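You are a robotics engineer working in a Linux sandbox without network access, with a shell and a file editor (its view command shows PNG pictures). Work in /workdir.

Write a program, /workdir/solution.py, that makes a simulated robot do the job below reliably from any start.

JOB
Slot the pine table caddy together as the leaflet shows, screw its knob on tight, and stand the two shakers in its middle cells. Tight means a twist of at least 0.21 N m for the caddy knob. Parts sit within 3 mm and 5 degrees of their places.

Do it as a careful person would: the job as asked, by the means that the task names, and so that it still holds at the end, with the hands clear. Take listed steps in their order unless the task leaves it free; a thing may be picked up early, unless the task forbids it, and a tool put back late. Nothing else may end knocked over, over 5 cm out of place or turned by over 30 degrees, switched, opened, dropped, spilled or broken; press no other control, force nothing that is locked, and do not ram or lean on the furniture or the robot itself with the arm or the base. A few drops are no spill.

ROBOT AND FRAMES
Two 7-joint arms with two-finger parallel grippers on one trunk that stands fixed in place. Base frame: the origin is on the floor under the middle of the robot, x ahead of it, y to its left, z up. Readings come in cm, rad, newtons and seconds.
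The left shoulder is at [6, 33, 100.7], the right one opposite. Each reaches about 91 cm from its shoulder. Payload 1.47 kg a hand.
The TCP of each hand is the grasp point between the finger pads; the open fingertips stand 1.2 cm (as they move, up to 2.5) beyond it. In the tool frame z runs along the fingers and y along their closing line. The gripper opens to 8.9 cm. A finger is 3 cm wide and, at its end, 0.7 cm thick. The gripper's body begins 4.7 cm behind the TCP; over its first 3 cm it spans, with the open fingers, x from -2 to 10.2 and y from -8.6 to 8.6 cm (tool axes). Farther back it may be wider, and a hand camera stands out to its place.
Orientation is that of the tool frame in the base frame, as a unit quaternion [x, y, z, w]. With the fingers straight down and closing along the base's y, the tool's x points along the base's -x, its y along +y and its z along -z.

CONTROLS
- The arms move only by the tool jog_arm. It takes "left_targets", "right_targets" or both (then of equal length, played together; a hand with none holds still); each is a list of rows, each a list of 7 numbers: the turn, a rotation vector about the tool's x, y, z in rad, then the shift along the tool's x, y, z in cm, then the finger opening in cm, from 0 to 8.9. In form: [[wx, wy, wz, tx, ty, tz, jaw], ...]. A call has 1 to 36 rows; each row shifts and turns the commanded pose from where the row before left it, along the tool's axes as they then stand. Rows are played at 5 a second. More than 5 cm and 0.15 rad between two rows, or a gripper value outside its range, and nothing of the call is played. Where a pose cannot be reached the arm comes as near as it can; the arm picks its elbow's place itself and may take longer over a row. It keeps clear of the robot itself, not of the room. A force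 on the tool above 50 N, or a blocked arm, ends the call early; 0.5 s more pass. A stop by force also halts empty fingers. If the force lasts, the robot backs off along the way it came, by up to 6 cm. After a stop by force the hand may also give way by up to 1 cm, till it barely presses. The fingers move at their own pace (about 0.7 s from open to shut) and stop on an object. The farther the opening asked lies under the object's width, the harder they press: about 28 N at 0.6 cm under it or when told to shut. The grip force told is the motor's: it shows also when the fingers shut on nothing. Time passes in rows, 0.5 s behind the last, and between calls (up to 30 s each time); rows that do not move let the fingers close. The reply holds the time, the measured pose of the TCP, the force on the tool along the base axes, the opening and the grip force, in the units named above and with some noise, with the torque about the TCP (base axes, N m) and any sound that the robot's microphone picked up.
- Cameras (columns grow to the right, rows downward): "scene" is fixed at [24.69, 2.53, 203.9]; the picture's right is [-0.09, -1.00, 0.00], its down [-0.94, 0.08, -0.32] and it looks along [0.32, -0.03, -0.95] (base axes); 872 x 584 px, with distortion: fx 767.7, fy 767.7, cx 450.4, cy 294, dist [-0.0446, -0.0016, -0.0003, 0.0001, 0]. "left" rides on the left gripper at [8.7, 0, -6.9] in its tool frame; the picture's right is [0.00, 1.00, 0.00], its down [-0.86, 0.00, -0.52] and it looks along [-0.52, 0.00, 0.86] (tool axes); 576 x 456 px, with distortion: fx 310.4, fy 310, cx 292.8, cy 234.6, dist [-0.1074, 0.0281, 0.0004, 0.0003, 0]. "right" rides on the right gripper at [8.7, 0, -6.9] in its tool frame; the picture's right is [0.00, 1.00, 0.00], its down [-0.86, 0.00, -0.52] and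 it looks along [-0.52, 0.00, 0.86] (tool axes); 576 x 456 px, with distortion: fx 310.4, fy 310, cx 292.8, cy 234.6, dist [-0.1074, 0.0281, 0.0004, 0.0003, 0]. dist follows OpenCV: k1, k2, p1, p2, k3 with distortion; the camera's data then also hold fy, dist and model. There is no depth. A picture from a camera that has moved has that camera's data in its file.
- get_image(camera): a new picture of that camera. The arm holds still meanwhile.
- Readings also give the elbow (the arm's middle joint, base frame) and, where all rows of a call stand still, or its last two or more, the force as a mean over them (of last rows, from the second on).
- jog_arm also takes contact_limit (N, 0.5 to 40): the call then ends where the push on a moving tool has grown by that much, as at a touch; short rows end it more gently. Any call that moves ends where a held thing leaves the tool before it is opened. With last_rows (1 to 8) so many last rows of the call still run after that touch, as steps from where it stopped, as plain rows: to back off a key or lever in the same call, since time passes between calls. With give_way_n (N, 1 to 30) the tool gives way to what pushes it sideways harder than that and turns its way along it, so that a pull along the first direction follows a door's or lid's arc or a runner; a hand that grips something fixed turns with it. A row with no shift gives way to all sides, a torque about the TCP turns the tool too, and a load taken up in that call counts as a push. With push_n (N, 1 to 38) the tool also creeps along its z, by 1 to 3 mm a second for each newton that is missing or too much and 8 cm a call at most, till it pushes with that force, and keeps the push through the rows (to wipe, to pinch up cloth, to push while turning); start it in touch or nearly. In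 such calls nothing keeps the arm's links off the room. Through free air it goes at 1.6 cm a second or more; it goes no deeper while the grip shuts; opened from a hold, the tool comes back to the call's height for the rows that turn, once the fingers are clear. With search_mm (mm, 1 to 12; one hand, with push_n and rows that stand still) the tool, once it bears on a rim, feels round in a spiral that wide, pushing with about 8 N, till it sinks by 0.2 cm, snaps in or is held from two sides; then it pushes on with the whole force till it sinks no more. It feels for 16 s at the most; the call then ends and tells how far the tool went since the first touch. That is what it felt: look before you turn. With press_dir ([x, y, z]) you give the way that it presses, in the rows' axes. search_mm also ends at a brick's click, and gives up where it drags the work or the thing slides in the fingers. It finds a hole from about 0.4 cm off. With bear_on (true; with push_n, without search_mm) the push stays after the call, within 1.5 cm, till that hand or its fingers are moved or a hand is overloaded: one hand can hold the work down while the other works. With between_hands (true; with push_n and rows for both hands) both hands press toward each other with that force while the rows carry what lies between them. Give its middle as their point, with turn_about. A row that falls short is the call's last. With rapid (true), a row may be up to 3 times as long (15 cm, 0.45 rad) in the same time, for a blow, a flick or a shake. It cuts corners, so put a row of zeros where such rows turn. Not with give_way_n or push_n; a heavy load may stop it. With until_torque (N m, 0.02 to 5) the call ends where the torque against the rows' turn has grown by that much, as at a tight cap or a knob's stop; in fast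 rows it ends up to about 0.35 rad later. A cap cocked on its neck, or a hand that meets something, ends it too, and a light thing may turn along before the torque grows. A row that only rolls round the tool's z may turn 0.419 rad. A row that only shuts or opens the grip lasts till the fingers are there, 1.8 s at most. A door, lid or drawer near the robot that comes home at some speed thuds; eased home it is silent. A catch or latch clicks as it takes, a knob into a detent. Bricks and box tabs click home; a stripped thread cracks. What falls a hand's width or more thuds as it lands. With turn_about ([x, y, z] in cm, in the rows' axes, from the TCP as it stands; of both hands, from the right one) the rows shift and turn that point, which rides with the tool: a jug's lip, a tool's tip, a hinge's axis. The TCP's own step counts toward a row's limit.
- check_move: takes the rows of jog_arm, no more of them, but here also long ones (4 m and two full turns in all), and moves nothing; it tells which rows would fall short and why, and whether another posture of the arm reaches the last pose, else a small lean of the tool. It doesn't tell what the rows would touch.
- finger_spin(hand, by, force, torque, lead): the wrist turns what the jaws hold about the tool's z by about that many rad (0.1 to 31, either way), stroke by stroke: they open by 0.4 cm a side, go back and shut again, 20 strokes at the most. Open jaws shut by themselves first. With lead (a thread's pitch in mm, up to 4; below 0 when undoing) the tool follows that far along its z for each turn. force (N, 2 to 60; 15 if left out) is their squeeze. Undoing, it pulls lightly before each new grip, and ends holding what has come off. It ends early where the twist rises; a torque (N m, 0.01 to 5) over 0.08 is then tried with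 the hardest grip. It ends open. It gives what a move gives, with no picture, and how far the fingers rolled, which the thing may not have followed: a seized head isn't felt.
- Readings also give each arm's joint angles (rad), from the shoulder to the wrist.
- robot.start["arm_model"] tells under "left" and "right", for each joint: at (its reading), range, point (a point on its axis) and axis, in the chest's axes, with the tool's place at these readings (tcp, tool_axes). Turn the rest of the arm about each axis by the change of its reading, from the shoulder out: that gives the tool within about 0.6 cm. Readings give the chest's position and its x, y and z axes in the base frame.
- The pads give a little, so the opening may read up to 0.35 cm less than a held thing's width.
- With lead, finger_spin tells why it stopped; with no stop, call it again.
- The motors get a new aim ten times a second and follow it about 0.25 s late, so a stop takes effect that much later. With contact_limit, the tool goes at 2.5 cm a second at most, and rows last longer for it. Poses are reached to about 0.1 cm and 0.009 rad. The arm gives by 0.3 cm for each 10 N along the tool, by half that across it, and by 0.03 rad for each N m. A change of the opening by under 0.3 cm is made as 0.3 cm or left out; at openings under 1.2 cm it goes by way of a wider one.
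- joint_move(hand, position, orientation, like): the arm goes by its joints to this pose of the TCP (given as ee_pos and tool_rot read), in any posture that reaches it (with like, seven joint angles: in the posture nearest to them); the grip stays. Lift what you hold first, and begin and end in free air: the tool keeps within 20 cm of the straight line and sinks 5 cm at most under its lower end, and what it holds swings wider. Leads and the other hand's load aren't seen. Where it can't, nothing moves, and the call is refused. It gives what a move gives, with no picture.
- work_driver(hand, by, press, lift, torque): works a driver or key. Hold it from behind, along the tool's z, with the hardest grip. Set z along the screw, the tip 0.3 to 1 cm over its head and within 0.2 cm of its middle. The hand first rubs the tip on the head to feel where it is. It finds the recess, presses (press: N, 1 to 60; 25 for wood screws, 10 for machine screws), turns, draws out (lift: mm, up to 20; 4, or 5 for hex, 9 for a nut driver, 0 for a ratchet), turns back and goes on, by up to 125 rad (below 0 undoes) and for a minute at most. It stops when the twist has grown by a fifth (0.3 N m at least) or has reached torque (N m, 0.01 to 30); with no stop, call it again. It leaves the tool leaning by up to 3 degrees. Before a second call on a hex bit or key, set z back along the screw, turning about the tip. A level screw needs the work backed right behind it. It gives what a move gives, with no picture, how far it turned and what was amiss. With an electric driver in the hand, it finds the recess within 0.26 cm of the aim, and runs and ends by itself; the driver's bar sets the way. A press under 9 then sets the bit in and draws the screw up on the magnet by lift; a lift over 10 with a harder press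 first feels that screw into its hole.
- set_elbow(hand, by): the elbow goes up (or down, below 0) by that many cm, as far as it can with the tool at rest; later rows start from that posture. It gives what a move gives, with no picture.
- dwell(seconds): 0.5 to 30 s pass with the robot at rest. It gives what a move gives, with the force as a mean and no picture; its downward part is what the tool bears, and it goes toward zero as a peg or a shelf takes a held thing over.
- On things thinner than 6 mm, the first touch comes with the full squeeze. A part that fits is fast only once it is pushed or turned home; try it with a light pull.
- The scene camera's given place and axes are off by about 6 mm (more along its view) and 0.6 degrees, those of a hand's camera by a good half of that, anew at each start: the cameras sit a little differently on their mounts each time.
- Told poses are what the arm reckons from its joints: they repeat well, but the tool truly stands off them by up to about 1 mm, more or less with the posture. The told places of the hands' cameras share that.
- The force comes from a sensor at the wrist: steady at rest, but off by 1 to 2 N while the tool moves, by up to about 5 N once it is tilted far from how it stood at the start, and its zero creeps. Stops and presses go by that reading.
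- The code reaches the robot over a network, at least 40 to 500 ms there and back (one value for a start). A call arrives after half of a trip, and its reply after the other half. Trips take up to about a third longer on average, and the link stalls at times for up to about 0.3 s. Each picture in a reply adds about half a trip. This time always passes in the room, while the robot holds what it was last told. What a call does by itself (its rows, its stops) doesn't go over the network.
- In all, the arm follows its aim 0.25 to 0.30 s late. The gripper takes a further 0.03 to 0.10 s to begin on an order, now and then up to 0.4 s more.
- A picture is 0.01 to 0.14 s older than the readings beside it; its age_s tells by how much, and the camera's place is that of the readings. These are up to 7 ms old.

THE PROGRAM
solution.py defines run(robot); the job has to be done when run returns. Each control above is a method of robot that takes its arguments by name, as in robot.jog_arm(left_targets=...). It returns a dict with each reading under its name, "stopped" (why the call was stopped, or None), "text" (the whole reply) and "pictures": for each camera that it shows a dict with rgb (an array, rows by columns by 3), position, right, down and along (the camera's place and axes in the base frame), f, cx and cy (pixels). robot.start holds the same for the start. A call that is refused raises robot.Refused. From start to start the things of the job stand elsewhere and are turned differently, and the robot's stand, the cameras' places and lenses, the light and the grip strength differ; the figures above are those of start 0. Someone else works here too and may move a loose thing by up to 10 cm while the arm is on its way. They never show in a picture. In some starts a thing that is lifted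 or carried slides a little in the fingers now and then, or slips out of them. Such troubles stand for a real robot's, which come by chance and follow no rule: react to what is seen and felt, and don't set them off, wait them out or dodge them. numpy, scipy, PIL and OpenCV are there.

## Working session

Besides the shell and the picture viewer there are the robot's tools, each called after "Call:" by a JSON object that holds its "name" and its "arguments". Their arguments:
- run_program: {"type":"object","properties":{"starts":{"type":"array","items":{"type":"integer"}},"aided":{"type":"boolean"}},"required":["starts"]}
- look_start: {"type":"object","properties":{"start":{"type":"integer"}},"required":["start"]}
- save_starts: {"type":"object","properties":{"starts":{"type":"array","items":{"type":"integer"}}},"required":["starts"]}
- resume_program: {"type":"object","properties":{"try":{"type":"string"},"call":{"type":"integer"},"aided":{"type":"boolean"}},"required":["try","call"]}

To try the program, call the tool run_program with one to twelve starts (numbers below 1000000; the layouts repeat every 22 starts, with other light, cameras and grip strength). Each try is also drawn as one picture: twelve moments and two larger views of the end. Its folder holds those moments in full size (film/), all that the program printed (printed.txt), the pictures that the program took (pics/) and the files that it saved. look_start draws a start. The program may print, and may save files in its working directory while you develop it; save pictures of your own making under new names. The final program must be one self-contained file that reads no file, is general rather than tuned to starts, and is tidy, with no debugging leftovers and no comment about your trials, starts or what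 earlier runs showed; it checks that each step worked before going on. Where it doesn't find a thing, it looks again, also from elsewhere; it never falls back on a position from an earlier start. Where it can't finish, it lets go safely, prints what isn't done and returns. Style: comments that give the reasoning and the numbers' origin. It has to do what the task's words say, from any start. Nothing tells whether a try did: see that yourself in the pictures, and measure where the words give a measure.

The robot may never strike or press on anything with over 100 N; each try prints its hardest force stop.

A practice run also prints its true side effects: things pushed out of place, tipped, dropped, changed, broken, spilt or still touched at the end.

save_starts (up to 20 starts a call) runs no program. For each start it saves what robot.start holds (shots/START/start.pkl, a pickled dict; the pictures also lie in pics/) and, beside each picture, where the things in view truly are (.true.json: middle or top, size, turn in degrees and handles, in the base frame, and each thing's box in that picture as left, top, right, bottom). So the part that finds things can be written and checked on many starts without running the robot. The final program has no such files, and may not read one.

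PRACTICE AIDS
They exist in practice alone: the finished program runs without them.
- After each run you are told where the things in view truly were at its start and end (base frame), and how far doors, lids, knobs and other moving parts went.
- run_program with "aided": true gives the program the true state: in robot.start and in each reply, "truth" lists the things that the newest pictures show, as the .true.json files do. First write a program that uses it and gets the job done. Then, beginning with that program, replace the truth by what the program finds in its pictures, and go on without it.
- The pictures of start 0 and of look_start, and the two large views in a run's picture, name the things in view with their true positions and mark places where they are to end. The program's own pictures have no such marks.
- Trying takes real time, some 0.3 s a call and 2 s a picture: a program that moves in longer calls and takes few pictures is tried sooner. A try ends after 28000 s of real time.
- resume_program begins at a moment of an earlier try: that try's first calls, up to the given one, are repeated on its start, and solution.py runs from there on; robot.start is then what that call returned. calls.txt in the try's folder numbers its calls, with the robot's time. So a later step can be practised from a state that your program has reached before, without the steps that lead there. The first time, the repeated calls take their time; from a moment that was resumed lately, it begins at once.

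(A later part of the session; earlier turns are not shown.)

```bash
cd /workdir; cat src/40_scene.py src/50_arm.py
```

```text
# ---------------------------------------------------------------- what is where

# How far a fit may move things, as standard deviations (cm, rad).
UPRIGHT = vec(0.5, 0.5, 0.15, 0, 0, 3 * DEG)
LOOSE = vec(0.5, 0.5, 0.5, 6 * DEG, 6 * DEG, 6 * DEG)
ARM_ERROR = vec(0.05, 0.05, 0.05, 0.001, 0.001, 0.001)
MOUNT_ERROR = vec(0.5, 0.5, 0.5, 0.01, 0.01, 0.01)
SHOWN = 0.3     # things that are there score 0.4 to 0.8 in a picture, look-alikes under 0.25


def is_turned(body):
    return isinstance(body.shapes[0], Turned)


def lean(body):
    return angle_between(body.world().R[:, 2], EZ)


def stands(body):
    return lean(body) < 25 * DEG


def lying(body, height):
    """A turned body on its side about the origin, its top toward x, on a face at this height.
    The knob's bulb is thicker than its foot; a shaker's cap is thinner than its glass."""
    tilt, middle = (86, 1.42) if body.shapes is KNOB else (92, 1.9)
    R = rot(EY * tilt * DEG)
    return Frame(EZ * (height + middle) - R @ body.pivot, R)


class Scene:
    """The program's belief about the table, kept up to date from pictures."""

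    def __init__(self):
        self.mat = Body("cutting board", MAT)
        # The leaflet leans back from just behind the cutting board; the hands stay out of there.
        steps = [block(x, 60, -45, 45, -2, z) for x, z in ((19, 6), (22, 14), (25, 27))]
        self.backdrop = Body("leaflet", steps, parent=self.mat)
        self.floor = new_floor()
        self.long_rack, long_boards = new_rack("long rack", 19, 15.6, [
            ("side rail", SIDE_RAIL, -6), ("side rail", SIDE_RAIL, 0), ("middle rail", MIDDLE_RAIL, 6)])
        self.short_rack, self.cross_boards = new_rack("short rack", 11, 19.2, [
            ("cross board", CROSS_BOARD, y) for y in (7.8, 2.6, -2.6, -7.8)])
        self.side_rails, self.middle_rail = long_boards[:2], long_boards[2]
        self.boards = long_boards + self.cross_boards
        self.knob = new_knob()
        self.shakers = [new_shaker(), new_shaker()]
        self.known = []     # the bodies that have been found
        self.scores = {}    # for the last fit: {body: (agreement of its edges, points seen)}

    def top(self):
        """Height of the cutting board's top."""
        return self.mat.t[2]

    def support(self, point):
        """Height of what is under a point: the cutting board or the table."""
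        on_mat = (np.abs(self.mat.into(point)) < self.mat.high)[:2].all()
        return self.top() - (0 if on_mat else MAT_THICK)

    def family(self, body):
        """A body and all that rides with it."""
        return [b for b in dict.fromkeys([body, *self.boards, self.knob, *self.shakers])
                if body in b.chain()]

    def besides(self, bodies):
        return [b for b in self.known if b not in bodies]

    def forget(self, body):
        self.known = self.besides(self.family(body))

    def room(self, points, ignore=()):
        """Each point's distance from the table and all that is on it."""
        table = points[:, 2] - self.top() + MAT_THICK + 100 * (self.mat in ignore)
        bodies = [b for b in [*self.known, self.backdrop] if b not in ignore]
        return np.min([table, *(body.distance(points) for body in bodies)], 0)

    def clearance(self, balls, ignore=()):
        return (self.room(balls[:, :3], ignore) - balls[:, 3]).min(initial=np.inf)

    # -- fitting

    def lay(self, body):
        """Give a lying turned body the height and slant at which it rests on what is under it."""
        pose, shape = body.world(), body.shapes[0]
        h = np.linspace(0.4, shape.h[-1] - 0.4, 15)
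        drops = np.arange(1.5, -3.0, -0.04)
        centres = pose.out(h[:, None] * EZ)[:, None] + drops[:, None] * EZ
        room = self.room(centres.reshape(-1, 3), [body]).reshape(len(h), -1)
        touch = room < shape.radius(h)[:, None]
        touch[:, -1] = True
        z = centres[np.arange(len(h)), touch.argmax(1), 2]
        # It lies on the two points, one each side of its middle, that hold the middle highest.
        middle = body.pivot[2]
        slopes = [(z[i], (z[j] - z[i]) / (h[j] - h[i]), h[i]) for i in range(8) for j in range(8, 15)]
        height, slope = max((z0 + slope * (middle - h0), slope) for z0, slope, h0 in slopes)
        R = spin(heading(pose.R[:, 2])) @ rot(EY * np.arccos(np.clip(slope, -0.6, 0.6)))
        body.put(Frame(np.r_[body.middle()[:2], height] - R @ body.pivot, R))

    def settle(self, body, views, wide=1.0):
        """Fit a body and what rides with it to the views; returns how well it shows (0 to 1)."""
        group = self.family(body)
        others, shift = self.besides(group), (wide, 0.125)
        if body.tipped:
            sweep(views, group, others, body, {0: shift, 1: shift, 2: shift}, 24)
            sweep(views, group, others, body, {k: (9 * DEG, 1.5 * DEG) for k in (3, 4, 5)})
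            free = LOOSE
        elif stands(body):
            turn = {} if is_turned(body) else {5: (3 * DEG, 0.75 * DEG)}
            sweep(views, group, others, body, {0: shift, 1: shift, 2: (0.3, 0.3), **turn}, 24)
            free = UPRIGHT
        else:
            for _ in range(2):      # its own x axis points down
                self.lay(body)
                sweep(views, group, others, body, {1: shift, 2: shift, 3: (12 * DEG, 3 * DEG)}, 24)
            self.lay(body)
            free = vec(0.1, 0.5, 0.5, 6 * DEG, 1.5 * DEG, 0)
        self.adjust(views, group, {body: free})
        return self.judge(group, views)

    def adjust(self, views, bodies, free, blurs=(2, 1.2, 0.8)):
        """Fit the bodies to the views; those that ride with another keep within their play."""
        riders = [b for b in bodies if b.home]
        self.scores = fit(views, bodies, self.known, {**{b: b.play for b in riders}, **free}, blurs,
                          {b: b.home for b in riders if b not in free})

    def judge(self, bodies, views):
        """One figure for the edges (of the last fit) and the colours of some bodies."""
        seen = sum(self.scores[b][1] for b in bodies)
        edges = sum(self.scores[b][0] * self.scores[b][1] for b in bodies) / (seen + 10)
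        shown = [b for b in bodies if self.scores[b][1] > 0.1 * seen] or bodies
        return edges * ramp(np.mean([colour_match(views, b, self.known) for b in shown]), 0.15, 0.6)

    def calibrate(self, views):
        """Find the cameras' mounting errors: all views have to show the same rigid things."""
        roots = [self.mat, self.floor, self.long_rack, self.short_rack]
        bodies = sum(map(self.family, roots), [])
        for view in views:
            sweep([view], bodies, [], view.slack, {2: (1.2, 0.3), 3: (0.05, 0.005), 4: (0.05, 0.005)}, 24)
            fit([view], bodies, [], {view.slack: 2 * MOUNT_ERROR}, (3, 1.5))
        free = {**{v.mount: MOUNT_ERROR for v in views}, **{v.slack: ARM_ERROR for v in views},
                **{b: UPRIGHT * [1, 1, 4, 1, 1, 1] for b in roots}}
        self.adjust(views, bodies, free, (1.5,))
        for view in views:
            view.slack.put(Frame())
        self.adjust(views, bodies, free)
        self.mat.t[2] = self.floor.t[2]     # the floor's edges are the sharper ones
        return self.judge(bodies[1:], views)

    # -- searching

    def find_mat(self, views):
        """The green rectangle; the height at which it has its true size is its height."""
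        green = np.any([Plan(view).map(75.0, "green") > 127 for view in views], 0)
        mask = cv2.morphologyEx(green.astype(np.uint8), cv2.MORPH_OPEN, np.ones((3, 3)))
        # Things that stand on the board cut its green into pieces, so join these first.
        _, labels, stats, _ = cv2.connectedComponentsWithStats(cv2.dilate(mask, np.ones((15, 15))))
        if len(stats) < 2:
            return False
        i, j = np.nonzero(mask * (labels == 1 + np.argmax(stats[1:, cv2.CC_STAT_AREA])))
        corners = cv2.boxPoints(cv2.minAreaRect(np.c_[Plan.X[i], Plan.Y[j]].astype(np.float32)))
        short, long = sorted([corners[1] - corners[0], corners[2] - corners[1]], key=norm)
        scale = norm(short) / 33
        if not (0.8 < scale < 1.25 and abs(norm(long) - 72) < 12):
            return False
        eye = np.mean([v.camera().t for v in views], 0)
        self.mat.put(Frame(eye + (np.r_[corners.mean(0), 75.0] - eye) / scale,
                           spin(wrap(heading(short), np.pi))))
        self.known = [self.mat]
        sweep(views, [self.mat], [], self.mat, {1: (2, 0.2), 2: (2.4, 0.2)})
        # The cameras aren't calibrated yet, so each view may be off by their mounting error.
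        free = {self.mat: UPRIGHT * [4, 4, 20, 1, 1, 1], **{v.slack: MOUNT_ERROR for v in views}}
        return fit(views, [self.mat], [], free, (5, 3, 2, 1))[self.mat][0] > SHOWN

    def rests(self, body):
        """The ways a body may rest on the table, each as (pose about the origin, yaws to try)."""
        top = self.top()
        if not is_turned(body):
            period = np.pi if body is not self.long_rack else 2 * np.pi
            return [(Frame(EZ * top), np.arange(0, period, 4 * DEG))]
        upright = [(Frame(EZ * z), [0.0]) for z in (top, top - MAT_THICK)]
        return upright + [(lying(body, top - MAT_THICK / 2), np.arange(0, 2 * np.pi, 10 * DEG))]

    def possible(self, body):
        """Whether the body would be on the table near the cutting board, and in nothing else."""
        pose = body.world()
        x, y, _ = self.mat.into(body.middle())
        floats = stands(body) and abs(pose.t[2] - self.support(body.middle())) > 0.8
        solid = np.vstack([body.balls, np.r_[body.pivot, 0.7]])
        ignore = [self.mat, self.backdrop, *self.family(body)]
        return (-24 < x < 19 and abs(y) < 62 and not floats
                and self.clearance(pose.carry(solid), ignore) > -0.9)

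    def find(self, body, plans, checks=()):
        """Search plans for a body. The best few places are fitted, also to the views `checks`."""
        before, views = body.world(), [*(plan.view for plan in plans), *checks]
        body.home, queue, best = None, [], (SHOWN, None)
        self.forget(body)
        for rest, yaws in self.rests(body):
            body.put(rest)
            marks, places = template(self.family(body)), []
            hits = [hit for plan in plans for hit in plan.search(marks, yaws, 25)]
            for _, place in sorted(hits, key=lambda hit: -hit[0]):
                body.put(place @ rest)
                new = all(np.greater(place.apart(p), (1.0, 20 * DEG)).any() for p in places)
                if new and len(places) < 4 and self.possible(body):
                    queue.append((len(places), body.world()))
                    places.append(place)
        for _, pose in sorted(queue, key=lambda entry: entry[0]):
            body.put(pose)
            score = self.settle(body, views, 0.6)
            if score > best[0] and self.possible(body):
                best = score, body.world()
            if best[0] > 0.6:
                break
        body.put(best[1] or before)
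        self.known += self.family(body) if best[1] else []
        return best[0] if best[1] else 0.0


# ---------------------------------------------------------------- the arms

# From the arm model: TCP to wrist along and across the tool; the two long links, and how far
# each is kinked from the axis that it rolls about.
HAND_LENGTH, WRIST_OFFSET = 24.7, 7.6
UPPER_ARM, FOREARM, KINKS = 29.77, 35.12, vec(10.2, 12.7) * DEG
STRETCH = UPPER_ARM + FOREARM - 1.5     # the elbow is never made quite straight
CAMERA = vec(8.7, 0, -6.9)              # in the tool frame
CAMERA_TILT = 31 * DEG                  # the tool's tilt at which the camera looks straight down


class Dropped(Trouble):
    """A held thing has left the fingers."""

    def __init__(self, body):
        super().__init__(f"the {body.name} slipped out of the fingers")
        self.body = body


class Refusal(Trouble):
    """The robot didn't take an order."""


class Arm:
    def __init__(self, robot, side):
        self.robot, self.side, self.sign = robot, side, 1 if side == "left" else -1
        start = robot.start
        model = start["arm_model"][side]
        chest = Frame(start["chest position"], np.array(start["chest axes"]).T)
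        self.q0, self.limits = np.array(model["at"]), np.array(model["range"]).T
        self.joints, self.axes = chest.out(model["point"]), unit(model["axis"] @ chest.R.T)
        self.tool0 = chest @ Frame(model["tcp"], np.array(model["tool_axes"]).T)
        self.shoulder = self.joints[0]
        aside = self.shoulder + vec(44, 16 * self.sign, 0)     # beside the work, above all of it
        self.rest = Frame(aside, tool_axes(self.azimuth(aside), 15 * DEG))
        self.tool, self.mount = Frame(), Frame()    # measured pose; the camera's mounting error
        self.pinch = Frame(parent=self.tool)        # a held thing rides with this and may slide
        self.held, self.other = None, None
        self.taken_at = None                        # the tool's pose when it took what it holds
        self.jaw, self.jaw_sent = OPEN, None        # the opening asked for
        self.read(start)

    def read(self, reply):
        turn = Rotation.from_quat(reply[self.side + "_tool_rot"]).as_matrix()
        self.tool.put(Frame(reply[self.side + "_ee_pos"], turn))
        self.q = np.array(reply[self.side + "_joint angles"])
        self.gap = reply[self.side + "_finger_gap"]

    # -- what the arm can reach

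    def forward(self, q):
        """The tool's pose and its derivatives by the joint angles."""
        link, axes, points = Frame(), [], []
        for joint, axis, angle in zip(self.joints, self.axes, q - self.q0):
            axes.append(link.R @ axis)
            points.append(link.out(joint))
            R = rot(axis * angle)
            link = link @ Frame(joint - R @ joint, R)
        pose = link @ self.tool0
        return pose, np.vstack([np.cross(axes, pose.t - points).T, np.transpose(axes)])

    def posture(self, pose):
        """Joint angles for a pose (or a stack of poses) with the elbow straight up. The wrist is
        bent down or sideways if that takes at most 2 rad of forearm roll, else up."""
        down, up = self._posture(pose, 1), self._posture(pose, -1)
        return np.where(np.abs(down[..., 4:5]) < 2, down, up)

    def _posture(self, pose, bend):
        x, z = pose.R[..., 0], pose.R[..., 2]
        flange = pose.t - HAND_LENGTH * z - self.shoulder
        offset = square_to(unit(flange * [1, 1, 0]) + EZ, z)
        for _ in range(5):      # the wrist's place and the forearm's direction depend on each other
            wrist = flange - WRIST_OFFSET * offset
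            cosine = (dot(wrist, wrist) - UPPER_ARM ** 2 - FOREARM ** 2) / (2 * UPPER_ARM * FOREARM)
            elbow = np.arccos(np.clip(cosine, -1, 1))
            lift = (np.arccos(unit(wrist)[..., 2]) - KINKS[0]
                    - np.arctan2(FOREARM * np.sin(elbow), UPPER_ARM + FOREARM * np.cos(elbow)))
            elbow += KINKS.sum()
            ahead, pitch = unit(wrist * [1, 1, 0]), (lift + elbow)[..., None]
            forearm = np.sin(pitch) * ahead + np.cos(pitch) * EZ
            offset = unit(offset + 2 * bend * square_to(forearm, z))
        under = np.cos(pitch) * ahead - np.sin(pitch) * EZ
        mirror = -self.sign
        return np.stack([mirror * heading(ahead), lift, 0 * lift, elbow,
                         mirror * angle_about(forearm, under, bend * square_to(z, forearm)),
                         bend * np.arccos(np.clip(dot(forearm, z), -1, 1)),
                         mirror * angle_about(z, offset, x)], -1)

    def follow(self, q, poses):
        """The joint angles after a path, or None if it comes near a joint's limit or a straight
        wrist, where the arm would wind itself up. The arm moves its joints as little as it can."""
        weights = vec(1, 1, 1, 30, 30, 30)      # 1 rad counts as 30 cm
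        low, high = self.limits + [[0.12], [-0.12]]
        for pose in [*poses, poses[-1]]:
            now, J = self.forward(q)
            J, miss = J * weights[:, None], weights * np.r_[pose.t - now.t, rotvec(pose.R @ now.R.T)]
            q = q + J.T @ np.linalg.solve(J @ J.T + 0.3 * np.eye(6), miss)
            if abs(q[5]) < 0.15 or np.any((q < low) | (q > high)):
                return None
        return q

    def azimuth(self, point):
        return heading(point - self.shoulder)

    def spare(self, pose):
        """How much farther (cm) the arm could stretch at this pose."""
        z = pose.R[..., 2]
        flange = pose.t - HAND_LENGTH * z - self.shoulder
        return STRETCH - norm(flange - WRIST_OFFSET * square_to(flange, z), axis=-1)

    def twist(self, pose):
        """How far the hand is turned from having its camera on the side away from the shoulder."""
        return wrap(heading(np.cross(EZ, pose.R[:, 1])) - self.azimuth(pose.t))

    def strain(self, poses, rise=0.0):
        """How awkward each pose and the way up from it are for this arm; infinite if too much."""
        t, R = np.array([p.t for p in poses]), np.array([p.R for p in poses])
        stack = Frame([t, t + EZ * np.reshape(rise, (-1, 1))], [R, R])
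        q, spare = self.posture(stack), self.spare(stack)
        roll, bend, turn = q[..., 4], q[..., 5], q[..., 6]
        camera_up, fingers_up = R[:, 2, 0], R[:, 2, 2]
        crossing = np.maximum(10 - self.sign * t[:, 1], 0)      # into the other arm's half
        cost = (0.3 * np.maximum(3 - spare, 0) + (turn / 1.9) ** 4 + 0.25 * roll ** 2 + 3 * (bend < 0)
                + (0.35 / np.maximum(np.abs(bend), 0.17)) ** 3 + (1 + fingers_up) ** 2 + 0.02 * crossing)
        bad = ((spare < -0.3) | (np.abs(turn) > 2.6) | (np.abs(bend) < 0.12) | (bend < -1.4)
               | (q[..., 3] > 2.9) | (camera_up < -0.6) | (fingers_up > 0.1))
        return np.where(bad, np.inf, cost).max(0)

    def path(self, a, b):
        """Close poses from a to b, turning the way that keeps the last joint within its range."""
        yaws = [self.azimuth(p.t) + self.twist(p) for p in (a, b)]
        a, b = (Frame(p.t, spin(-yaw) @ p.R) for p, yaw in zip((a, b), yaws))
        distance, angle = a.apart(b)
        n = int(max(distance / 1.5, angle / (6 * DEG), abs(yaws[1] - yaws[0]) / (6 * DEG))) + 1
        poses = [(a.toward(b, s), yaws[0] + s * (yaws[1] - yaws[0])) for s in np.arange(1, n + 1) / n]
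        return [self.leaned(Frame(p.t, spin(yaw) @ p.R)) for p, yaw in poses]

    def leaned(self, pose):
        """The pose, leaned toward the shoulder as far as it takes to bring it within reach."""
        axis = spin(self.azimuth(pose.t)) @ -EY
        for _ in range(40):
            if self.spare(pose) >= -0.3:
                break
            pose = Frame(pose.t, rot(axis * DEG) @ pose.R)
        return pose

    def balls(self, pose=None, gap=None):
        """Hand, wrist and forearm as balls in the base frame."""
        pose = pose or self.tool
        z = pose.R[:, 2]
        out = spin(self.azimuth(pose.t)) @ vec(1, 0, 1)
        wrist = pose.t - HAND_LENGTH * z - WRIST_OFFSET * square_to(out, z)
        bend = np.sqrt(max(33 ** 2 - (norm(wrist - self.shoulder) / 2) ** 2, 0))
        elbow = (wrist + self.shoulder) / 2 + EZ * bend
        forearm = [np.r_[wrist + s * (elbow - wrist), 5.5] for s in (0, 0.25, 0.5, 0.75)]
        return np.vstack([pose.carry(hand_balls(round(self.gap if gap is None else gap, 1))), forearm])

    def load(self, pose):
        """The held thing as balls, with the tool at this pose."""
        if not self.held:
            return np.zeros((0, 4))
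        return (pose @ self.in_hand()).carry(self.held.balls)

    def swept(self, poses, gap=None):
        """Hand, arm and load as balls, at all of these poses."""
        return np.vstack([self.balls(p, gap) for p in poses] + [self.load(p) for p in poses])

    def in_hand(self):
        return self.pinch @ self.held

    # -- moving

    def call(self, control, **arguments):
        try:
            reply = getattr(self.robot, control)(**arguments)
        except self.robot.Refused as refusal:
            raise Refusal(f"{control} was refused: {refusal}") from None
        self.read(reply)
        self.other.read(reply)
        stopped = reply["stopped"] or ""
        if "left the tool" in stopped and control == "jog_arm":
            self.call("dwell", seconds=0.6)     # the fingers need that long to close on nothing
        for arm in (self, self.other):
            if arm.held and arm.gap < 0.25:
                raise Dropped(arm.let_go())
        return stopped

    def play(self, rows, **options):
        """Play rows of (turn, shift); returns why they were stopped, if they were."""
        if self.jaw != self.jaw_sent:       # a row of its own lasts till the fingers are there
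            rows = [np.zeros(6), *rows]
        rows, self.jaw_sent = [[*map(float, row), float(self.jaw)] for row in rows], self.jaw
        for first in range(0, len(rows), 36):
            stopped = self.call("jog_arm", **{self.side + "_targets": rows[first:first + 36]}, **options)
            if stopped:
                return stopped
        return ""

    def rows(self, leg, pace):
        """Rows along a list of poses, starting and ending gently."""
        turn = 0.1 if self.held else 0.14       # a row may turn 0.15 rad
        effort = np.cumsum([0] + [max(np.divide(a.apart(b), (pace, turn))) + 1e-9
                                  for a, b in zip(leg, leg[1:])])
        steps = [0.5] + [1] * int(np.ceil(effort[-1] - 1.25)) + [0.5, 0.25] if effort[-1] > 0.6 else [1]
        marks = np.interp(np.cumsum(steps) / sum(steps) * effort[-1], effort, np.arange(len(leg)))
        index = np.minimum(marks.astype(int), len(leg) - 2)
        poses = [leg[0]] + [leg[i].toward(leg[i + 1], m - i) for i, m in zip(index, marks)]
        moves = [a.inverse() @ b for a, b in zip(poses, poses[1:])]
        return [np.r_[rotvec(move.R), move.t] for move in moves]

    def move(self, *legs, pace=None, **options):
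        """Go through poses, or lists of poses that are passed without slowing down."""
        rows, at = [], self.tool.world()
        for leg in legs:
            leg = [at, *(leg if isinstance(leg, list) else [leg])]
            rows += self.rows(leg, pace or (3.0 if self.held else 4.5))
            at = leg[-1]
        # A row at rest lets the arm, which follows 0.3 s late, arrive before it is read.
        return self.play(rows + [np.zeros(6)], **options)

    def go(self, *legs, **options):
        """A move through free air that has to arrive."""
        goal = legs[-1][-1] if isinstance(legs[-1], list) else legs[-1]
        stopped = self.move(*legs, **options)
        if "passed its limit" in stopped:
            raise Trouble(f"the {self.side} hand met something: {stopped}")
        if not self.at(goal) and self.at(goal, 1.5, 6 * DEG):
            stopped = self.move(goal, **options)
        if not self.at(goal):
            raise Trouble(f"the {self.side} hand didn't arrive: {stopped or 'it fell short'}")

    def at(self, pose, distance=0.35, angle=1.3 * DEG):
        return np.all(np.less(self.tool.apart(pose), (distance, angle)))

    def feel(self, goal, force, pace=0.3, enough=0.0):
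        """Go straight on till something resists; returns how much of the way is left.

        The force reading wavers while the tool moves, so a stop with more than `enough` of
        the way left counts only if a second try gets no farther.
        """
        way, left = unit(goal.t - self.tool.t), np.inf
        for _ in range(5):
            stopped = self.move(goal, pace=pace, contact_limit=force)
            before, left = left, (goal.t - self.tool.t) @ way
            if not stopped or left <= enough or before - left < 0.1:
                break
        return left

    def swing_to(self, pose, like=None):
        """Go by the joints, as a rule into the elbow-up posture; only for poses in free air."""
        like = self.posture(pose) if like is None else like
        self.call("joint_move", hand=self.side, position=pose.t.tolist(), like=like.tolist(),
                  orientation=Rotation.from_matrix(pose.R).as_quat().tolist())

    def busy(self):
        return self.held or self.jaw == 0

    def set_jaw(self, opening):
        self.jaw, self.jaw_sent = opening, None
        self.play([])

    def hold(self, body, point):
        """Note that the body is in the fingers, which touch it round this point."""
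        pose = body.world()
        self.pinch.put(Frame(point, self.tool.R), self.tool)
        body.put(pose, self.pinch)
        self.pinch.t[1] = 0     # the fingers have centred it
        self.held, self.taken_at = body, self.tool.world()
        body.home, body.tipped = None, False

    def let_go(self):
        body, self.held = self.held, None
        body.put(body.world())
        return body

    def look(self):
        picture = self.robot.get_image(camera=self.side)["pictures"][self.side]
        hands = [Body("hand", hand_shapes(round(a.gap, 1)), a.tool.t, a.tool.R) for a in (self, self.other)]
        return View(picture, self.mount, hands)


def camera_pose(target, yaw, slope, distance, raised=0.0):
    """The tool pose that puts the camera `distance` from a target, seeing it `slope` from the
    vertical toward `yaw`, and `raised` above the picture's middle, clear of the fingers."""
    R = tool_axes(yaw, CAMERA_TILT + slope - raised)
    return Frame(target - distance * tool_axes(yaw, slope)[:, 2] - R @ CAMERA, R)
```

```bash
cd /workdir; cat src/60_crew.py
```

```text
# ---------------------------------------------------------------- getting about and looking

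SAFE = 1.5      # room kept round hand and load while they travel
APART = 2.5     # room kept between the two arms


class NoWay(Trouble):
    """A hand is boxed in."""


def between(a, b):
    """The least room between two sets of balls."""
    b = b[(np.abs(b[:, :3] - a[:, :3].mean(0)) < np.ptp(a[:, :3], axis=0) + 20).all(1)]
    return (cdist(a[:, :3], b[:, :3]) - a[:, 3:] - b[:, 3]).min(initial=20.0)


class Crew:
    """Both arms, moving among the things of the scene and keeping the scene up to date."""

    def __init__(self, robot):
        self.scene = Scene()
        self.arms = left, right = Arm(robot, "left"), Arm(robot, "right")
        left.other, right.other = right, left
        self.worker = None      # the arm that last took something
        self.making_way = False
        self.doubtful = set()   # things that someone may have moved

    def ways(self, arm, start, goal, detour):
        """Ways between two poses, the short ones first, each as (up, across, down) poses.
        A detour draws the hand back toward its shoulder at one end or both."""
        inward = spin(arm.azimuth(goal.t)) @ -EX
        yield [], [start, goal], []
        for back, on in [(0, 0)] + [(0, 12), (12, 0), (12, 12), (20, 20)] * detour:
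            for rise in np.arange(0, 26, 1.5):
                height = max(start.t[2], goal.t[2]) + rise
                a, b = (p.moved(EZ * (height - p.t[2])) for p in (start, goal))
                across = [a] + [a.moved(back * inward)] * bool(back) + [b.moved(on * inward)]
                across += [goal.moved(on * inward), goal] * bool(on)
                yield ([start, a] * int(height > start.t[2] + 0.05), across,
                       [b, goal] * int(height > goal.t[2] + 0.05 and not on))

    def route(self, arm, goal, detour=False):
        """The first way to a pose that keeps clear of things and of the other arm, as
        (legs up and across, leg down); None if there is none."""
        start = arm.tool.world()
        ignore = self.scene.family(arm.held) if arm.held else []
        other = arm.other.swept([arm.other.tool])
        apart = min(APART, between(arm.swept([start]), other) - 0.2)
        crossings = 0
        for way in self.ways(arm, start, goal, detour):
            up, across, down = ([arm.path(a, b) for a, b in zip(p, p[1:])] for p in way)
            if self.scene.clearance(arm.swept(sum(across, [arm.leaned(way[1][0])])), ignore) >= SAFE:
                if between(arm.swept(sum(up + across + down, [])[::-2]), other) > apart:
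                    return up + across, down
                crossings += 1
                if crossings > 1 and not detour:
                    break
        return None

    def free_way(self, arm, goal):
        """A route for which the other hand has made way if it had to and could."""
        way = self.route(arm, goal)
        if not way and self.make_way(arm.other):
            way = self.route(arm, goal)
        way = way or self.route(arm, goal, True)
        if not way:
            raise NoWay(f"there is no free way for the {arm.side} hand")
        return way

    def make_way(self, arm):
        """Withdraw a hand unless it is busy or is itself being waited for."""
        if arm.busy() or self.making_way:
            return False
        self.making_way = True
        try:
            self.withdraw(arm)
            return True
        except NoWay:
            return False
        finally:
            self.making_way = False

    def travel(self, arm, goal, jaw=None):
        """Take a hand to a pose, in a posture from which it can go on."""
        if jaw is not None and not arm.held:
            arm.jaw = jaw
        if arm.at(goal, 0.1, 0.5 * DEG) and arm.jaw == arm.jaw_sent:
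            return
        over, down = self.free_way(arm, goal)
        # The elbow drifts with every move, so an empty hand takes the chance to set it right.
        q = arm.follow(arm.q, sum(over + down, []))
        if q is None or not arm.held and np.abs(q - arm.posture(goal)).max() > 0.8:
            if self.swing_over(arm, goal):
                over, down = self.free_way(arm, goal)
        arm.go(*over)
        if down:
            arm.go(*down)

    def swing_over(self, arm, goal):
        """Go by the joints to a pose high over the goal; says whether that could be done."""
        scene, start = self.scene, arm.tool.world()
        ignore = scene.family(arm.held) if arm.held else []
        # Such a move may sink 5 cm under its lower end, and what is held hangs farther down.
        height = max(b.top() for b in scene.besides(ignore)) + 9 + 9 * bool(arm.held)
        start, high = (arm.leaned(p.moved(EZ * max(height - p.t[2], 0))) for p in (start, goal))
        inward = spin(arm.azimuth(goal.t)) @ -EX
        ends = [high.moved(back * inward) for back in (0, 5, -5, 12)]
        rise = arm.path(arm.tool.world(), start)
        first = arm.follow(arm.q, rise)
        first = arm.q if first is None else first
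        for end, cost in zip(ends, arm.strain(ends)):
            postures = np.linspace(first, arm.posture(end), 11)
            poses = [arm.forward(q)[0] for q in postures]
            if cost == np.inf or scene.clearance(arm.swept(poses[1:]), ignore) < SAFE + 1:
                continue
            near = between(arm.swept(rise + poses), arm.other.swept([arm.other.tool])) < APART + 1
            if near and not self.make_way(arm.other):
                continue
            if not arm.at(start, 1, 5 * DEG):
                arm.move(rise)
            # A swing that would dip or bulge too far to be allowed is made in two halves.
            dip = min(start.t[2], end.t[2]) - min(pose.t[2] for pose in poses)
            with contextlib.suppress(Refusal):
                if dip > 4 or norm(poses[5].t - (start.t + end.t) / 2) > 17:
                    arm.swing_to(poses[5], postures[5])
                arm.swing_to(end)
                return True
        return False

    def withdraw(self, arm):
        """Send a hand out of the way; with a load, over where that came from, so that it would
        fall on the table if it slipped."""
        if arm.held:
            low = (arm.load(arm.taken_at) @ vec(0, 0, 1, -1)).min()
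            self.travel(arm, arm.leaned(arm.taken_at.moved(EZ * (self.scene.top() + 12 - low))))
        else:
            self.travel(arm, arm.rest, OPEN)

    # -- looking

    def vantage(self, arm, target, slopes, distance, avoid=None, merit=lambda eye: 1):
        """The best pose to see a point from, as (cost, pose).

        avoid: balls to keep away from; merit: how good a place is for the camera, from 0 to 1.
        """
        choices = list(itertools.product(range(-75, 76, 15), slopes, (0, 4, 8), (7, 18)))
        poses = [camera_pose(target, arm.azimuth(target) + turn * DEG, slope * DEG, distance + extra, up * DEG)
                 for turn, slope, extra, up in choices]
        costs = arm.strain(poses) + [0.1 * extra + 0.03 * (abs(slope - slopes[0]) + up)
                                     for _, slope, extra, up in choices]
        best = np.inf, None
        for i in np.argsort(costs):
            if costs[i] >= best[0]:
                break
            cost = costs[i] + 8 * (1 - merit(poses[i].out(CAMERA)))
            if cost < best[0] and self.is_free(arm, poses[i], avoid):
                best = cost, poses[i]
        return best

    def is_free(self, arm, pose, avoid=None):
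        balls = arm.balls(pose, OPEN)
        return (self.scene.clearance(balls) > SAFE + 0.3
                and (avoid is None or between(balls, avoid) > APART + 0.5))

    def look(self, arm):
        """A picture. Loose things that should show in it and don't are noted as doubtful."""
        scene, view = self.scene, arm.look()
        for body in (*scene.shakers, scene.knob):
            if body in scene.known and not body.parent and colour_match([view], body, scene.known, 1) < 0.15:
                self.doubtful.add(body)
        return view

    def look_at(self, target, slopes, distance):
        """A picture of a point, by the hand that gets there best; None if neither does."""
        options = [(*self.vantage(arm, target, slopes, distance), arm) for arm in self.arms if not arm.held]
        _, pose, arm = min(options, key=lambda option: option[0])
        if pose is None:
            return None
        self.travel(arm, pose, OPEN)
        self.worker = None
        return arm.look()

    def sees(self, body, views, wide=1.0):
        """Whether the body, with what it rides on, shows about where it is believed to be.
        If so, the belief is corrected."""
        root = body.chain()[-1]
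        group = self.scene.family(root)
        before = [Frame(b.t, b.R) for b in group]
        if self.scene.settle(root, views, wide) > SHOWN and (
                body is root or self.scene.judge([body], views) > 0.8 * SHOWN):
            return True
        for b, pose in zip(group, before):
            b.put(b.parent.world() @ pose if b.parent else pose, b.parent)
        return False

    def overview(self, spots):
        """Pictures straight down; each spot is the camera's place in the cutting board's axes."""
        views, self.worker = [], None
        for arm in self.arms:
            if arm.held:
                self.withdraw(arm)
        for x, y, height in spots:
            arm = self.arms[int(y < 0)]
            arm = arm.other if arm.held else arm
            pose = arm.leaned(camera_pose(self.scene.mat.out((x, y, 0)), 0, 0, height))
            if arm.strain([pose], -1) < np.inf:
                self.travel(arm, pose, OPEN)
                views.append(arm.look())
        return views

    def locate(self, body, views=()):
        """Find a thing anew: in the given views, else from above, else from nearer by."""
        self.scene.forget(body)
        for spots in ([], [(-9, 19, 43), (-9, -22, 43)], [(-3, 9, 33), (-12, -9, 33)],
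                      [(-8, 42, 38), (-8, -44, 38)], [(-13, 14, 33), (2, -22, 33)]):
            views = self.overview(spots) if spots else views
            score = self.scene.find(body, [Plan(view) for view in views]) if views else 0
            if score:
                # What shows poorly is confirmed from close by, and from another side.
                near = score < 1.8 * SHOWN and self.look_at(body.middle(), (15, 0, 30), 21)
                if not near or self.sees(body, [near]):
                    return
                self.scene.forget(body)
        raise Trouble(f"the {body.name} is nowhere to be seen")

    def take_stock(self, lost=None):
        """Look over the whole table, and find what isn't where it was."""
        scene = self.scene
        if lost:
            scene.forget(lost)
        views = self.overview([(-9, 19, 43), (-9, -22, 43)])
        things = [scene.floor, scene.long_rack, scene.short_rack, *scene.shakers, scene.knob, *scene.boards]
        loose = [b for b in things if b.parent is None]
        for body in loose:
            if body in scene.known and not self.sees(body, views):
                scene.forget(body)
        for body in loose:
            if body not in scene.known:
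                self.locate(body, views)
        self.doubtful.clear()

    def survey(self):
        """Find the cutting board and the kit, and calibrate both hand cameras on them."""
        scene = self.scene
        # From 43 cm up, two pictures cover all of the table that the arms can work on.
        for x, y in ((60, 6), (56, -6), (56, 18)):
            for arm in self.arms:
                arm.swing_to(camera_pose(vec(x, y + 22 * arm.sign, 75), 0, 0, 43))
            views = [arm.look() for arm in self.arms]
            plans = [Plan(view) for view in views]
            if scene.find_mat(views) and all(
                    scene.find(b, plans) for b in (scene.floor, scene.long_rack, scene.short_rack)):
                break
        else:
            raise Trouble("the cutting board with the kit on it is nowhere to be seen")
        # Tilting and rolling a hand tells its camera's error from that of the things' places.
        for arm in self.arms:
            self.withdraw(arm.other)
            toward = arm.azimuth(scene.floor.t)
            place = scene.floor.t + spin(toward) @ vec(-14, 0, 21.5)
            poses = [Frame(place + 3 * EZ * bool(roll), tool_axes(toward, tilt * DEG) @ spin(roll * DEG))
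                     for tilt, roll in ((22, 80), (12, 0), (22, -80))]
            _, aslant = self.vantage(arm, scene.floor.t, (30, 25, 35), 30)
            for pose in poses + [aslant] * bool(aslant):
                self.travel(arm, arm.leaned(pose), OPEN)
                views.append(arm.look())
        if scene.calibrate(views) < 1.5 * SHOWN:
            raise Trouble("the pictures don't agree with each other")
        for body in (*scene.shakers, scene.knob):
            scene.forget(body)
        for body in (*scene.shakers, scene.knob):
            self.locate(body, views[:2])
```

```bash
cd /workdir; cat src/70_handling.py
```

```text
# ---------------------------------------------------------------- taking and placing

SLIDE = vec(0.4, 0.03, 0.4, 0.5 * DEG, 5 * DEG, 0.5 * DEG)  # of a thing between the pads
ROLL = vec(0, 0, 0, 2 * DEG, 0, 2 * DEG)                    # a round thing may also roll there
OTHER_ARM = vec(0.25, 0.25, 0.25, 0.004, 0.004, 0.004)      # how far the two arms disagree

# A way to hold a thing: tool pose, the point between the pads, its width there, the opening.
Grip = collections.namedtuple("Grip", "pose point width opening cost")
# A pose for a thing, with the height over it from which it has to go straight down.
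Goal = collections.namedtuple("Goal", "pose entry cost")


def upright_grips(body):
    """From above: a shaker by its cap, the knob by its bulb, the floor by its post."""
    # The pads reach 2.4 cm beyond the TCP. Only the tips take a cap, so that the palm stays
    # above the knob when the shaker stands in its cell.
    tcp, height, width, tilts = {
        "knob": (6.1, 5.8, 3.1, (0, 10, 20, 30)),
        "caddy floor": (7.4, 6.5, 0.6, (10, 20, 30, 40)),
    }.get(body.name, (SHAKER_HEIGHT + 0.3, 8.5, 3.5, (0, 8, 16, 24, 32)))
    point = body.world().out(EZ * height)
    for yaw, tilt, room in itertools.product(range(0, 360, 15), tilts, (2.4, 1.2)):
        R = tool_axes(yaw * DEG, tilt * DEG)
        yield Grip(Frame(point - (tcp - height) * R[:, 2], R), point, width, width + room, 0.6 / room)


def lying_grips(body):
    """Across a lying knob or shaker, near its top; the tips reach just past its axis."""
    height, width = (5.8, 3.1) if body.shapes is KNOB else (6.0, 3.8)
    pose = body.world()
    point, toward = pose.out(EZ * height), heading(pose.R[:, 2])
    for side, (skew, bank), tilt, back, shift, room in itertools.product(
            (0, 180), ((0, 0), (-12, 0), (12, 0), (0, -14), (0, 14)), (-30, -20, -10, 0, 15, 30),
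            (1.3, 1.8), (0, -0.7, 0.7), (2.2, 1.2)):
        # Banking lifts one finger over the cutting board's rim.
        R = rot(pose.R[:, 2] * bank * DEG) @ tool_axes(toward + (side + skew) * DEG, tilt * DEG)
        cost = 0.6 / room + 0.06 * abs(skew + bank) + 0.7 * abs(shift) + 1.5 * (back - 1.3)
        yield Grip(Frame(point - R @ vec(shift, 0, back), R), point, width, width + room, cost)


def board_grips(body):
    """By the faces, over the middle of the upper edge, with the camera looking along it."""
    pose, (_, half, height) = body.world(), body.high
    for side, tilt, x in itertools.product((0, 180), range(10, 41, 5), (0, -1, -2.5, -4)):
        along = pose.R @ spin(side * DEG)
        tool = Frame(pose.t + along @ vec(x, 0, height - 0.6), along @ tool_axes(0, tilt * DEG))
        yield Grip(tool, tool.out(1.2 * EZ), 2 * half, 2 * half + 2.4, 0.01 * abs(tilt - 25) - 0.2 * x)


def grips(body):
    if is_turned(body):
        return upright_grips(body) if stands(body) else lying_grips(body)
    return upright_grips(body) if body.shapes is FLOOR else board_grips(body)


def over_top(pose, body):
    """The tool's pose raised till the fingertips can pass over the body."""
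    tips = (pose.carry(hand_balls(1.0)) @ vec(0, 0, 1, -1)).min()
    return pose.moved(EZ * (body.top() + SAFE + 0.4 - tips))


def turns(pose, count):
    """The pose turned about the vertical through its origin, in equal steps."""
    return [Frame(pose.t, spin(2 * np.pi * k / count) @ pose.R, pose.parent) for k in range(count)]


class Handling(Crew):

    def crowding(self, arm, pose, gaps, ignore):
        """How tight it is round a hand that comes down to this pose; infinite if too tight."""
        balls = [arm.balls(pose.moved(EZ * rise), gap) for rise in (0, 2, 4) for gap in gaps]
        room = self.scene.clearance(np.vstack(balls), ignore)
        return np.inf if room < 0.08 else 0.5 / (min(room, 2) + 0.2)

    def best_goal(self, arm, body, in_hand, width, goals, limit=np.inf):
        """The goal that suits an arm holding the body in this way, as (cost, goal)."""
        back, best = in_hand.inverse(), (limit, None)
        poses = [goal.pose.world() @ back for goal in goals]
        costs = arm.strain(poses, [goal.entry + 1 for goal in goals]) + [goal.cost for goal in goals]
        for i in np.argsort(costs)[:30]:
            if costs[i] + 0.2 >= best[0]:
                break
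            cost = costs[i] + self.crowding(arm, poses[i], (width, width + 1.2), [body])
            if cost < best[0]:
                best = cost, goals[i]
        return best

    def plan(self, body, goals, shun=()):
        """The arm and grip that suit both the thing's place and one of the goals, or None.
        Grips near the tool poses in `shun` have failed and are taken only for want of others."""
        choices, options = list(grips(body)), []
        failed = [sum(np.all(np.less(g.pose.apart(p), (2, 8 * DEG))) for p in shun) for g in choices]
        for arm in self.arms:
            strains = arm.strain([grip.pose for grip in choices], 3)
            options += [(g.cost + 2 * f + s, arm, g) for g, f, s in zip(choices, failed, strains)]
        limit, best = 30.0, None
        for cost, arm, grip in sorted(options, key=lambda option: option[0]):
            if cost + 0.4 >= limit:
                break
            cost += self.crowding(arm, grip.pose, (grip.width, grip.opening), [body])
            if cost + 0.2 < limit:
                in_hand = grip.pose.inverse() @ body.world()
                rest, goal = self.best_goal(arm, body, in_hand, grip.width, goals, limit - cost - 0.1)
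                if goal:
                    # If the arm can't follow the way there, it has to swing the load high up.
                    way = arm.path(grip.pose, goal.pose.world().moved(EZ * goal.entry) @ in_hand.inverse())
                    cost += rest + 3 * (arm.follow(arm.posture(grip.pose), way) is None)
                    if cost < limit:
                        limit, best = cost, (arm, grip)
        return best

    def take(self, body, goals):
        """Pick a thing up in a way that suits the goals. Returns the arm, or None if none does."""
        shun = []
        for _ in range(7):
            for arm in self.arms:
                if arm.held is body:
                    return arm
            if self.doubtful:
                self.take_stock()
            choice = self.plan(body, goals(), shun)
            if not choice:
                return None
            arm, grip = choice
            if arm is not self.worker:
                self.withdraw(arm.other)
                self.worker = arm
            # Look once more with the fingers just above it: someone may have moved it meanwhile.
            before = body.world()
            self.travel(arm, arm.leaned(over_top(grip.pose, body)), OPEN)
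            if not self.sees(body, [self.look(arm)]):
                self.take_stock(body if body.parent is None else None)
                continue
            self.doubtful.discard(body)
            moved = body.world() @ before.inverse()
            grip = grip._replace(pose=moved @ grip.pose, point=moved.out(grip.point))
            if np.all(np.less(body.world().apart(before), (0.8, 8 * DEG))) and not self.close_on(arm, body, grip):
                shun.append(grip.pose)
        raise Trouble(f"the {body.name} couldn't be taken")

    def close_on(self, arm, body, grip):
        """Come down round a thing, shut the fingers and lift it; says whether that worked."""
        hover = grip.pose.moved(EZ * (arm.tool.t[2] - grip.pose.t[2]))
        arm.jaw = grip.opening
        arm.go(arm.path(arm.tool.world(), arm.leaned(hover)))
        arm.move(arm.path(hover, grip.pose), pace=0.5, contact_limit=6)
        if arm.at(grip.pose, 0.3, 2 * DEG):
            arm.set_jaw(0)
            if -0.4 < arm.gap - grip.width < 0.3 and arm.gap > 0.3:
                arm.hold(body, grip.point)
                arm.go(arm.tool.moved(2.5 * EZ), pace=1.5)
                return True
            arm.jaw = grip.opening
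        arm.move(arm.path(arm.tool.world(), hover))
        return False

    def choose(self, arm, goals):
        """The best of the goals for the thing as it now sits in the fingers."""
        _, goal = self.best_goal(arm, arm.held, arm.in_hand(), arm.gap, goals)
        if not goal:
            raise Trouble(f"the {arm.held.name} can't be brought to its place as it is held")
        return goal

    def sight_held(self, arm, views):
        """Find how the held thing sits in the fingers: it can slide and swing between the pads."""
        scene, body, pinch = self.scene, arm.held, arm.pinch
        others, results = scene.besides([body]), []
        if body is scene.floor:     # it hangs level, but turns about its round post
            for _ in range(2):
                sweep(views, [body], others, body, {2: (0.6, 0.15), 5: (8 * DEG, 0.5 * DEG)}, 30)
            scene.adjust(views, [body], {body: vec(0.15, 0.15, 0.3, DEG, DEG, 5 * DEG)})
            return scene.scores[body][0]
        before = Frame(pinch.t, pinch.R)
        for slant in (0, -12, 12, -24, 24):
            pinch.t, pinch.R = before.t.copy(), before.R @ rot(EY * slant * DEG)
            sweep(views, [body], others, pinch, {0: (1, 0.125), 2: (1, 0.125), 4: (6 * DEG, DEG)}, 24)
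            scene.adjust(views, [body], {pinch: SLIDE + ROLL * is_turned(body)})
            results.append((scene.scores[body][0], pinch.t, pinch.R))
            if results[-1][0] > 0.55:
                break
        score, pinch.t, pinch.R = max(results, key=lambda result: result[0])
        if score < 0.8 * SHOWN:
            pinch.t, pinch.R = before.t, before.R
        return score

    def release(self, arm):
        """Open the fingers as far as there is room, and rise clear of the thing."""
        body = arm.let_go()
        for room in (2.4, 1.8, 1.2):
            arm.jaw = round(arm.gap + room, 1)
            if self.scene.clearance(arm.balls(gap=arm.jaw), [body]) > 0.4:
                break
        start = arm.tool.world()
        arm.move(arm.path(start, over_top(start, body)), pace=1.5)
        arm.set_jaw(OPEN)

    def set_down(self, body, goals):
        """Carry a thing to one of some places on the table; says whether any could be reached."""
        arm = self.take(body, goals)
        if not arm:
            return False
        goal = self.choose(arm, goals())

        def over(rise):
            return goal.pose.moved(EZ * rise) @ arm.in_hand().inverse()

        self.travel(arm, arm.leaned(over(2)))
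        self.sight_held(arm, [self.look(arm)])
        arm.go(arm.leaned(over(1.7)))
        # The table is felt for, as the thing may have slid in the fingers unseen.
        if arm.feel(over(-1), 4, 0.4, 1.3) > 1.8:
            raise Trouble(f"the {body.name} met something above the table")
        self.release(arm)
        if stands(body):
            body.put(Frame(np.r_[body.t[:2], goal.pose.t[2]], swing(body.R[:, 2], EZ) @ body.R))
        if not self.sees(body, [self.look(arm)]):
            self.take_stock(body)
        self.doubtful.discard(body)
        return True

    # -- fitting parts into the caddy

    def post_watcher(self, arm, goal):
        """Have the free hand watch from the side, where the working hand's camera is blind."""
        watcher, body, seat = arm.other, arm.held, goal.pose.world()
        target = seat.t + EZ * (goal.entry + 1)
        lowest = seat @ arm.in_hand().inverse()
        avoid = arm.swept([arm.tool, lowest, lowest.moved(EZ * (goal.entry + 5))], OPEN)
        hand = Body("hand", hand_shapes(round(arm.gap, 1)), lowest.t + EZ * (goal.entry + 0.5), lowest.R)
        foot = seat.out(body.balls[np.argsort(body.balls[:, 2])[:len(body.balls) // 3], :3] * [1, 1, 0.5])
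        # The own camera looks along a board; for a round thing, toward the hand's far side.
        blind = unit((target - hand.out(CAMERA)) * [1, 1, 0]) if is_turned(body) else seat.R[:, 0]

        def merit(eye):
            end_on = abs(unit((target - eye) * [1, 1, 0]) @ blind)
            return 1 - 0.5 * hand.hides(eye, foot + EZ * (goal.entry + 0.5)).mean() - max(end_on - 0.7, 0)

        cost, pose = self.vantage(watcher, target, (45, 35, 55, 27), 25, avoid, merit)
        # A hand that already has a good view stays where it is.
        camera = watcher.tool @ Frame(CAMERA, rot(-EY * CAMERA_TILT))
        up, aside, ahead = camera.into(target)
        if (ahead < 35 and abs(aside) < 0.4 * ahead and -0.2 < up / ahead < 0.45 and watcher.jaw == OPEN
                and merit(camera.t) > 0.8 and self.is_free(watcher, watcher.tool, avoid)):
            return
        if pose is None:
            raise Trouble(f"there is no place to watch the {body.name} from")
        self.travel(watcher, pose, OPEN)

    def sight_caddy(self, arm):
        """Locate the caddy with both cameras, in this arm's reckoning; returns the views."""
        scene = self.scene
        views = own, side = self.look(arm), self.look(arm.other)
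        caddy = scene.family(scene.floor)
        if not self.sees(scene.floor, [own], 0.7) and not self.sees(scene.floor, views):
            raise Trouble("the caddy isn't where it was")
        sweep([side], caddy, scene.known, side.slack, {0: (0.8, 0.1), 1: (0.8, 0.1), 2: (0.4, 0.4)}, 20)
        scene.adjust(views, caddy, {scene.floor: UPRIGHT, side.slack: OTHER_ARM})
        return views

    def line_up(self, arm, pose):
        """Look and correct till the held thing hangs at a pose given in the floor's axes."""
        scene, body = self.scene, arm.held

        def miss():
            ends = np.array([body.low, body.high]) * [1, 0, 1]
            return np.abs((body.world().out(ends) - pose.world().out(ends)) * [1, 1, 0.3]).max()

        for _ in range(4):
            views = self.sight_caddy(arm)
            if self.sight_held(arm, views) < 0.8 * SHOWN:
                raise Trouble(f"the {body.name} doesn't show in the fingers")
            scene.adjust(views, [*scene.family(scene.floor), body], {
                scene.floor: UPRIGHT, views[1].slack: OTHER_ARM, arm.pinch: SLIDE + ROLL * is_turned(body)})
            near = miss() < 0.2 and arm.at(pose.world() @ arm.in_hand().inverse(), 0.5)
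            for _ in range(2 if near else 1):
                if miss() > 0.05:       # the joints have 0.75 mm of play each way
                    arm.go(arm.leaned(pose.world() @ arm.in_hand().inverse()), pace=1.5)
            if near:
                return

    def fit_in(self, body, goals, aside=0.0):
        """Lower a part into its place in the caddy; says whether any place could be reached.

        aside: how far outward it keeps till the last centimetre.
        """
        arm = self.take(body, lambda: goals)
        if not arm:
            return False
        goal = self.choose(arm, goals)
        seat = goal.pose
        out = unit(seat.t * [1, 1, 0]) * aside

        def over(rise, outward=1.0):
            return Frame(seat.t + EZ * rise + out * outward, seat.R, seat.parent)

        def tool(pose):
            return pose.world() @ arm.in_hand().inverse()

        self.travel(arm, arm.leaned(tool(over(goal.entry + 2.2, 4))))
        self.post_watcher(arm, goal)
        for _ in range(3):
            self.line_up(arm, over(goal.entry + 0.5))
            if not aside or arm.feel(tool(over(0.8)), 5, 0.5, 0.2) < 0.2:
                if aside:
                    arm.go(tool(over(0.7, 0)))
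                arm.feel(tool(over(-0.3, 0)), 5, 0.4 if goal.entry > 2 else 0.2, 0.5)
            high = body.world().t[2] - seat.world().t[2]
            if 0.2 < high < goal.entry - 0.3 and not aside:     # it has gone in, but rubs
                arm.feel(tool(over(-0.3, 0)), 12, 0.2, 0.5)
                high = body.world().t[2] - seat.world().t[2]
            if high < 0.35:
                self.release(arm)
                body.put(seat.world(), seat.parent)
                self.verify(arm, body, seat)
                return True
            start = arm.tool.world()
            arm.go(arm.path(start, start.moved(EZ * (goal.entry + 1 - high))), pace=1.5)
        raise Trouble(f"the {body.name} stops {high:.1f} cm above its place")

    def offset(self, body, seat, views):
        """Measure how far a part is off its seat: (sideways, in height, slant), or None."""
        scene, turned = self.scene, is_turned(body)
        body.home = None
        others = scene.besides([body])
        rise = 0.1 if body in scene.shakers else 1.2    # a shaker has nothing to be stuck on
        sweep(views, [body], others, body, {0: (0.5, 0.1), 1: (0.5, 0.1), 2: (rise, 0.1)}, 24)
        free = vec(0.2, 0.2, rise / 3, 3 * DEG, 3 * DEG, 0 if turned else DEG)
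        scene.adjust(views, [body], {body: free})
        if scene.judge([body], views) < 0.8 * SHOWN:
            return None
        ends = [body.pivot + s * EX * body.high * (not turned) for s in (-1, 1)]
        shift = body.out(ends) - seat.out(ends)
        return norm(shift[:, :2], axis=1).max(), shift[:, 2].max(), angle_between(body.R[:, 2], seat.R[:, 2])

    def verify(self, arm, body, seat):
        """Check in pictures that a part sits in its place, pressing it home if it stands proud."""
        for _ in range(3):
            offset = self.offset(body, seat, self.sight_caddy(arm))
            if offset is None:
                body.put(body.world())
                self.take_stock(body)
                raise Trouble(f"the {body.name} isn't in its place")
            # 3 mm and 5 degrees are allowed. A board that is down is held nearer than that by
            # its joints, so for boards the height decides.
            if np.all(np.less(offset, (0.27, 0.27, 4.5 * DEG) if is_turned(body) else (0.45, 0.2, 7 * DEG))):
                body.home, body.play = Frame(seat.t, seat.R), JOINT_PLAY * (3 if is_turned(body) else 1)
                return
            if is_turned(body) or not self.press(arm, body):
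                break
        raise Trouble(f"the {body.name} sits {max(offset[:2]):.1f} cm off its place")

    def press(self, arm, board):
        """Press on a board's higher end with the shut fingers; says whether that could be done."""
        pose, (length, _, height) = board.world(), board.high
        end = np.sign(pose.R[2, 0]) * (5 if abs(pose.R[2, 0]) > 0.5 * DEG else 1.8)
        point, options = pose.out((end, 0, height)), []
        for side, tilt in itertools.product((90, 270), (0, 10, 20)):    # the tips lie across it
            R = tool_axes(heading(pose.R[:, 0]) + side * DEG, tilt * DEG)
            tool = Frame(point - fingertip(0) * R[:, 2], R)
            options.append((arm.strain([tool], 3)[0] + 0.03 * tilt + self.crowding(arm, tool, [0], [board]), tool))
        cost, tool = min(options, key=lambda option: option[0])
        if cost == np.inf:
            return False
        self.travel(arm, tool.moved(2.5 * EZ), 0)
        arm.feel(tool.moved(-2 * EZ), 12, 0.3, 2)
        arm.move(tool.moved(4 * EZ))
        arm.set_jaw(OPEN)
        return True
```

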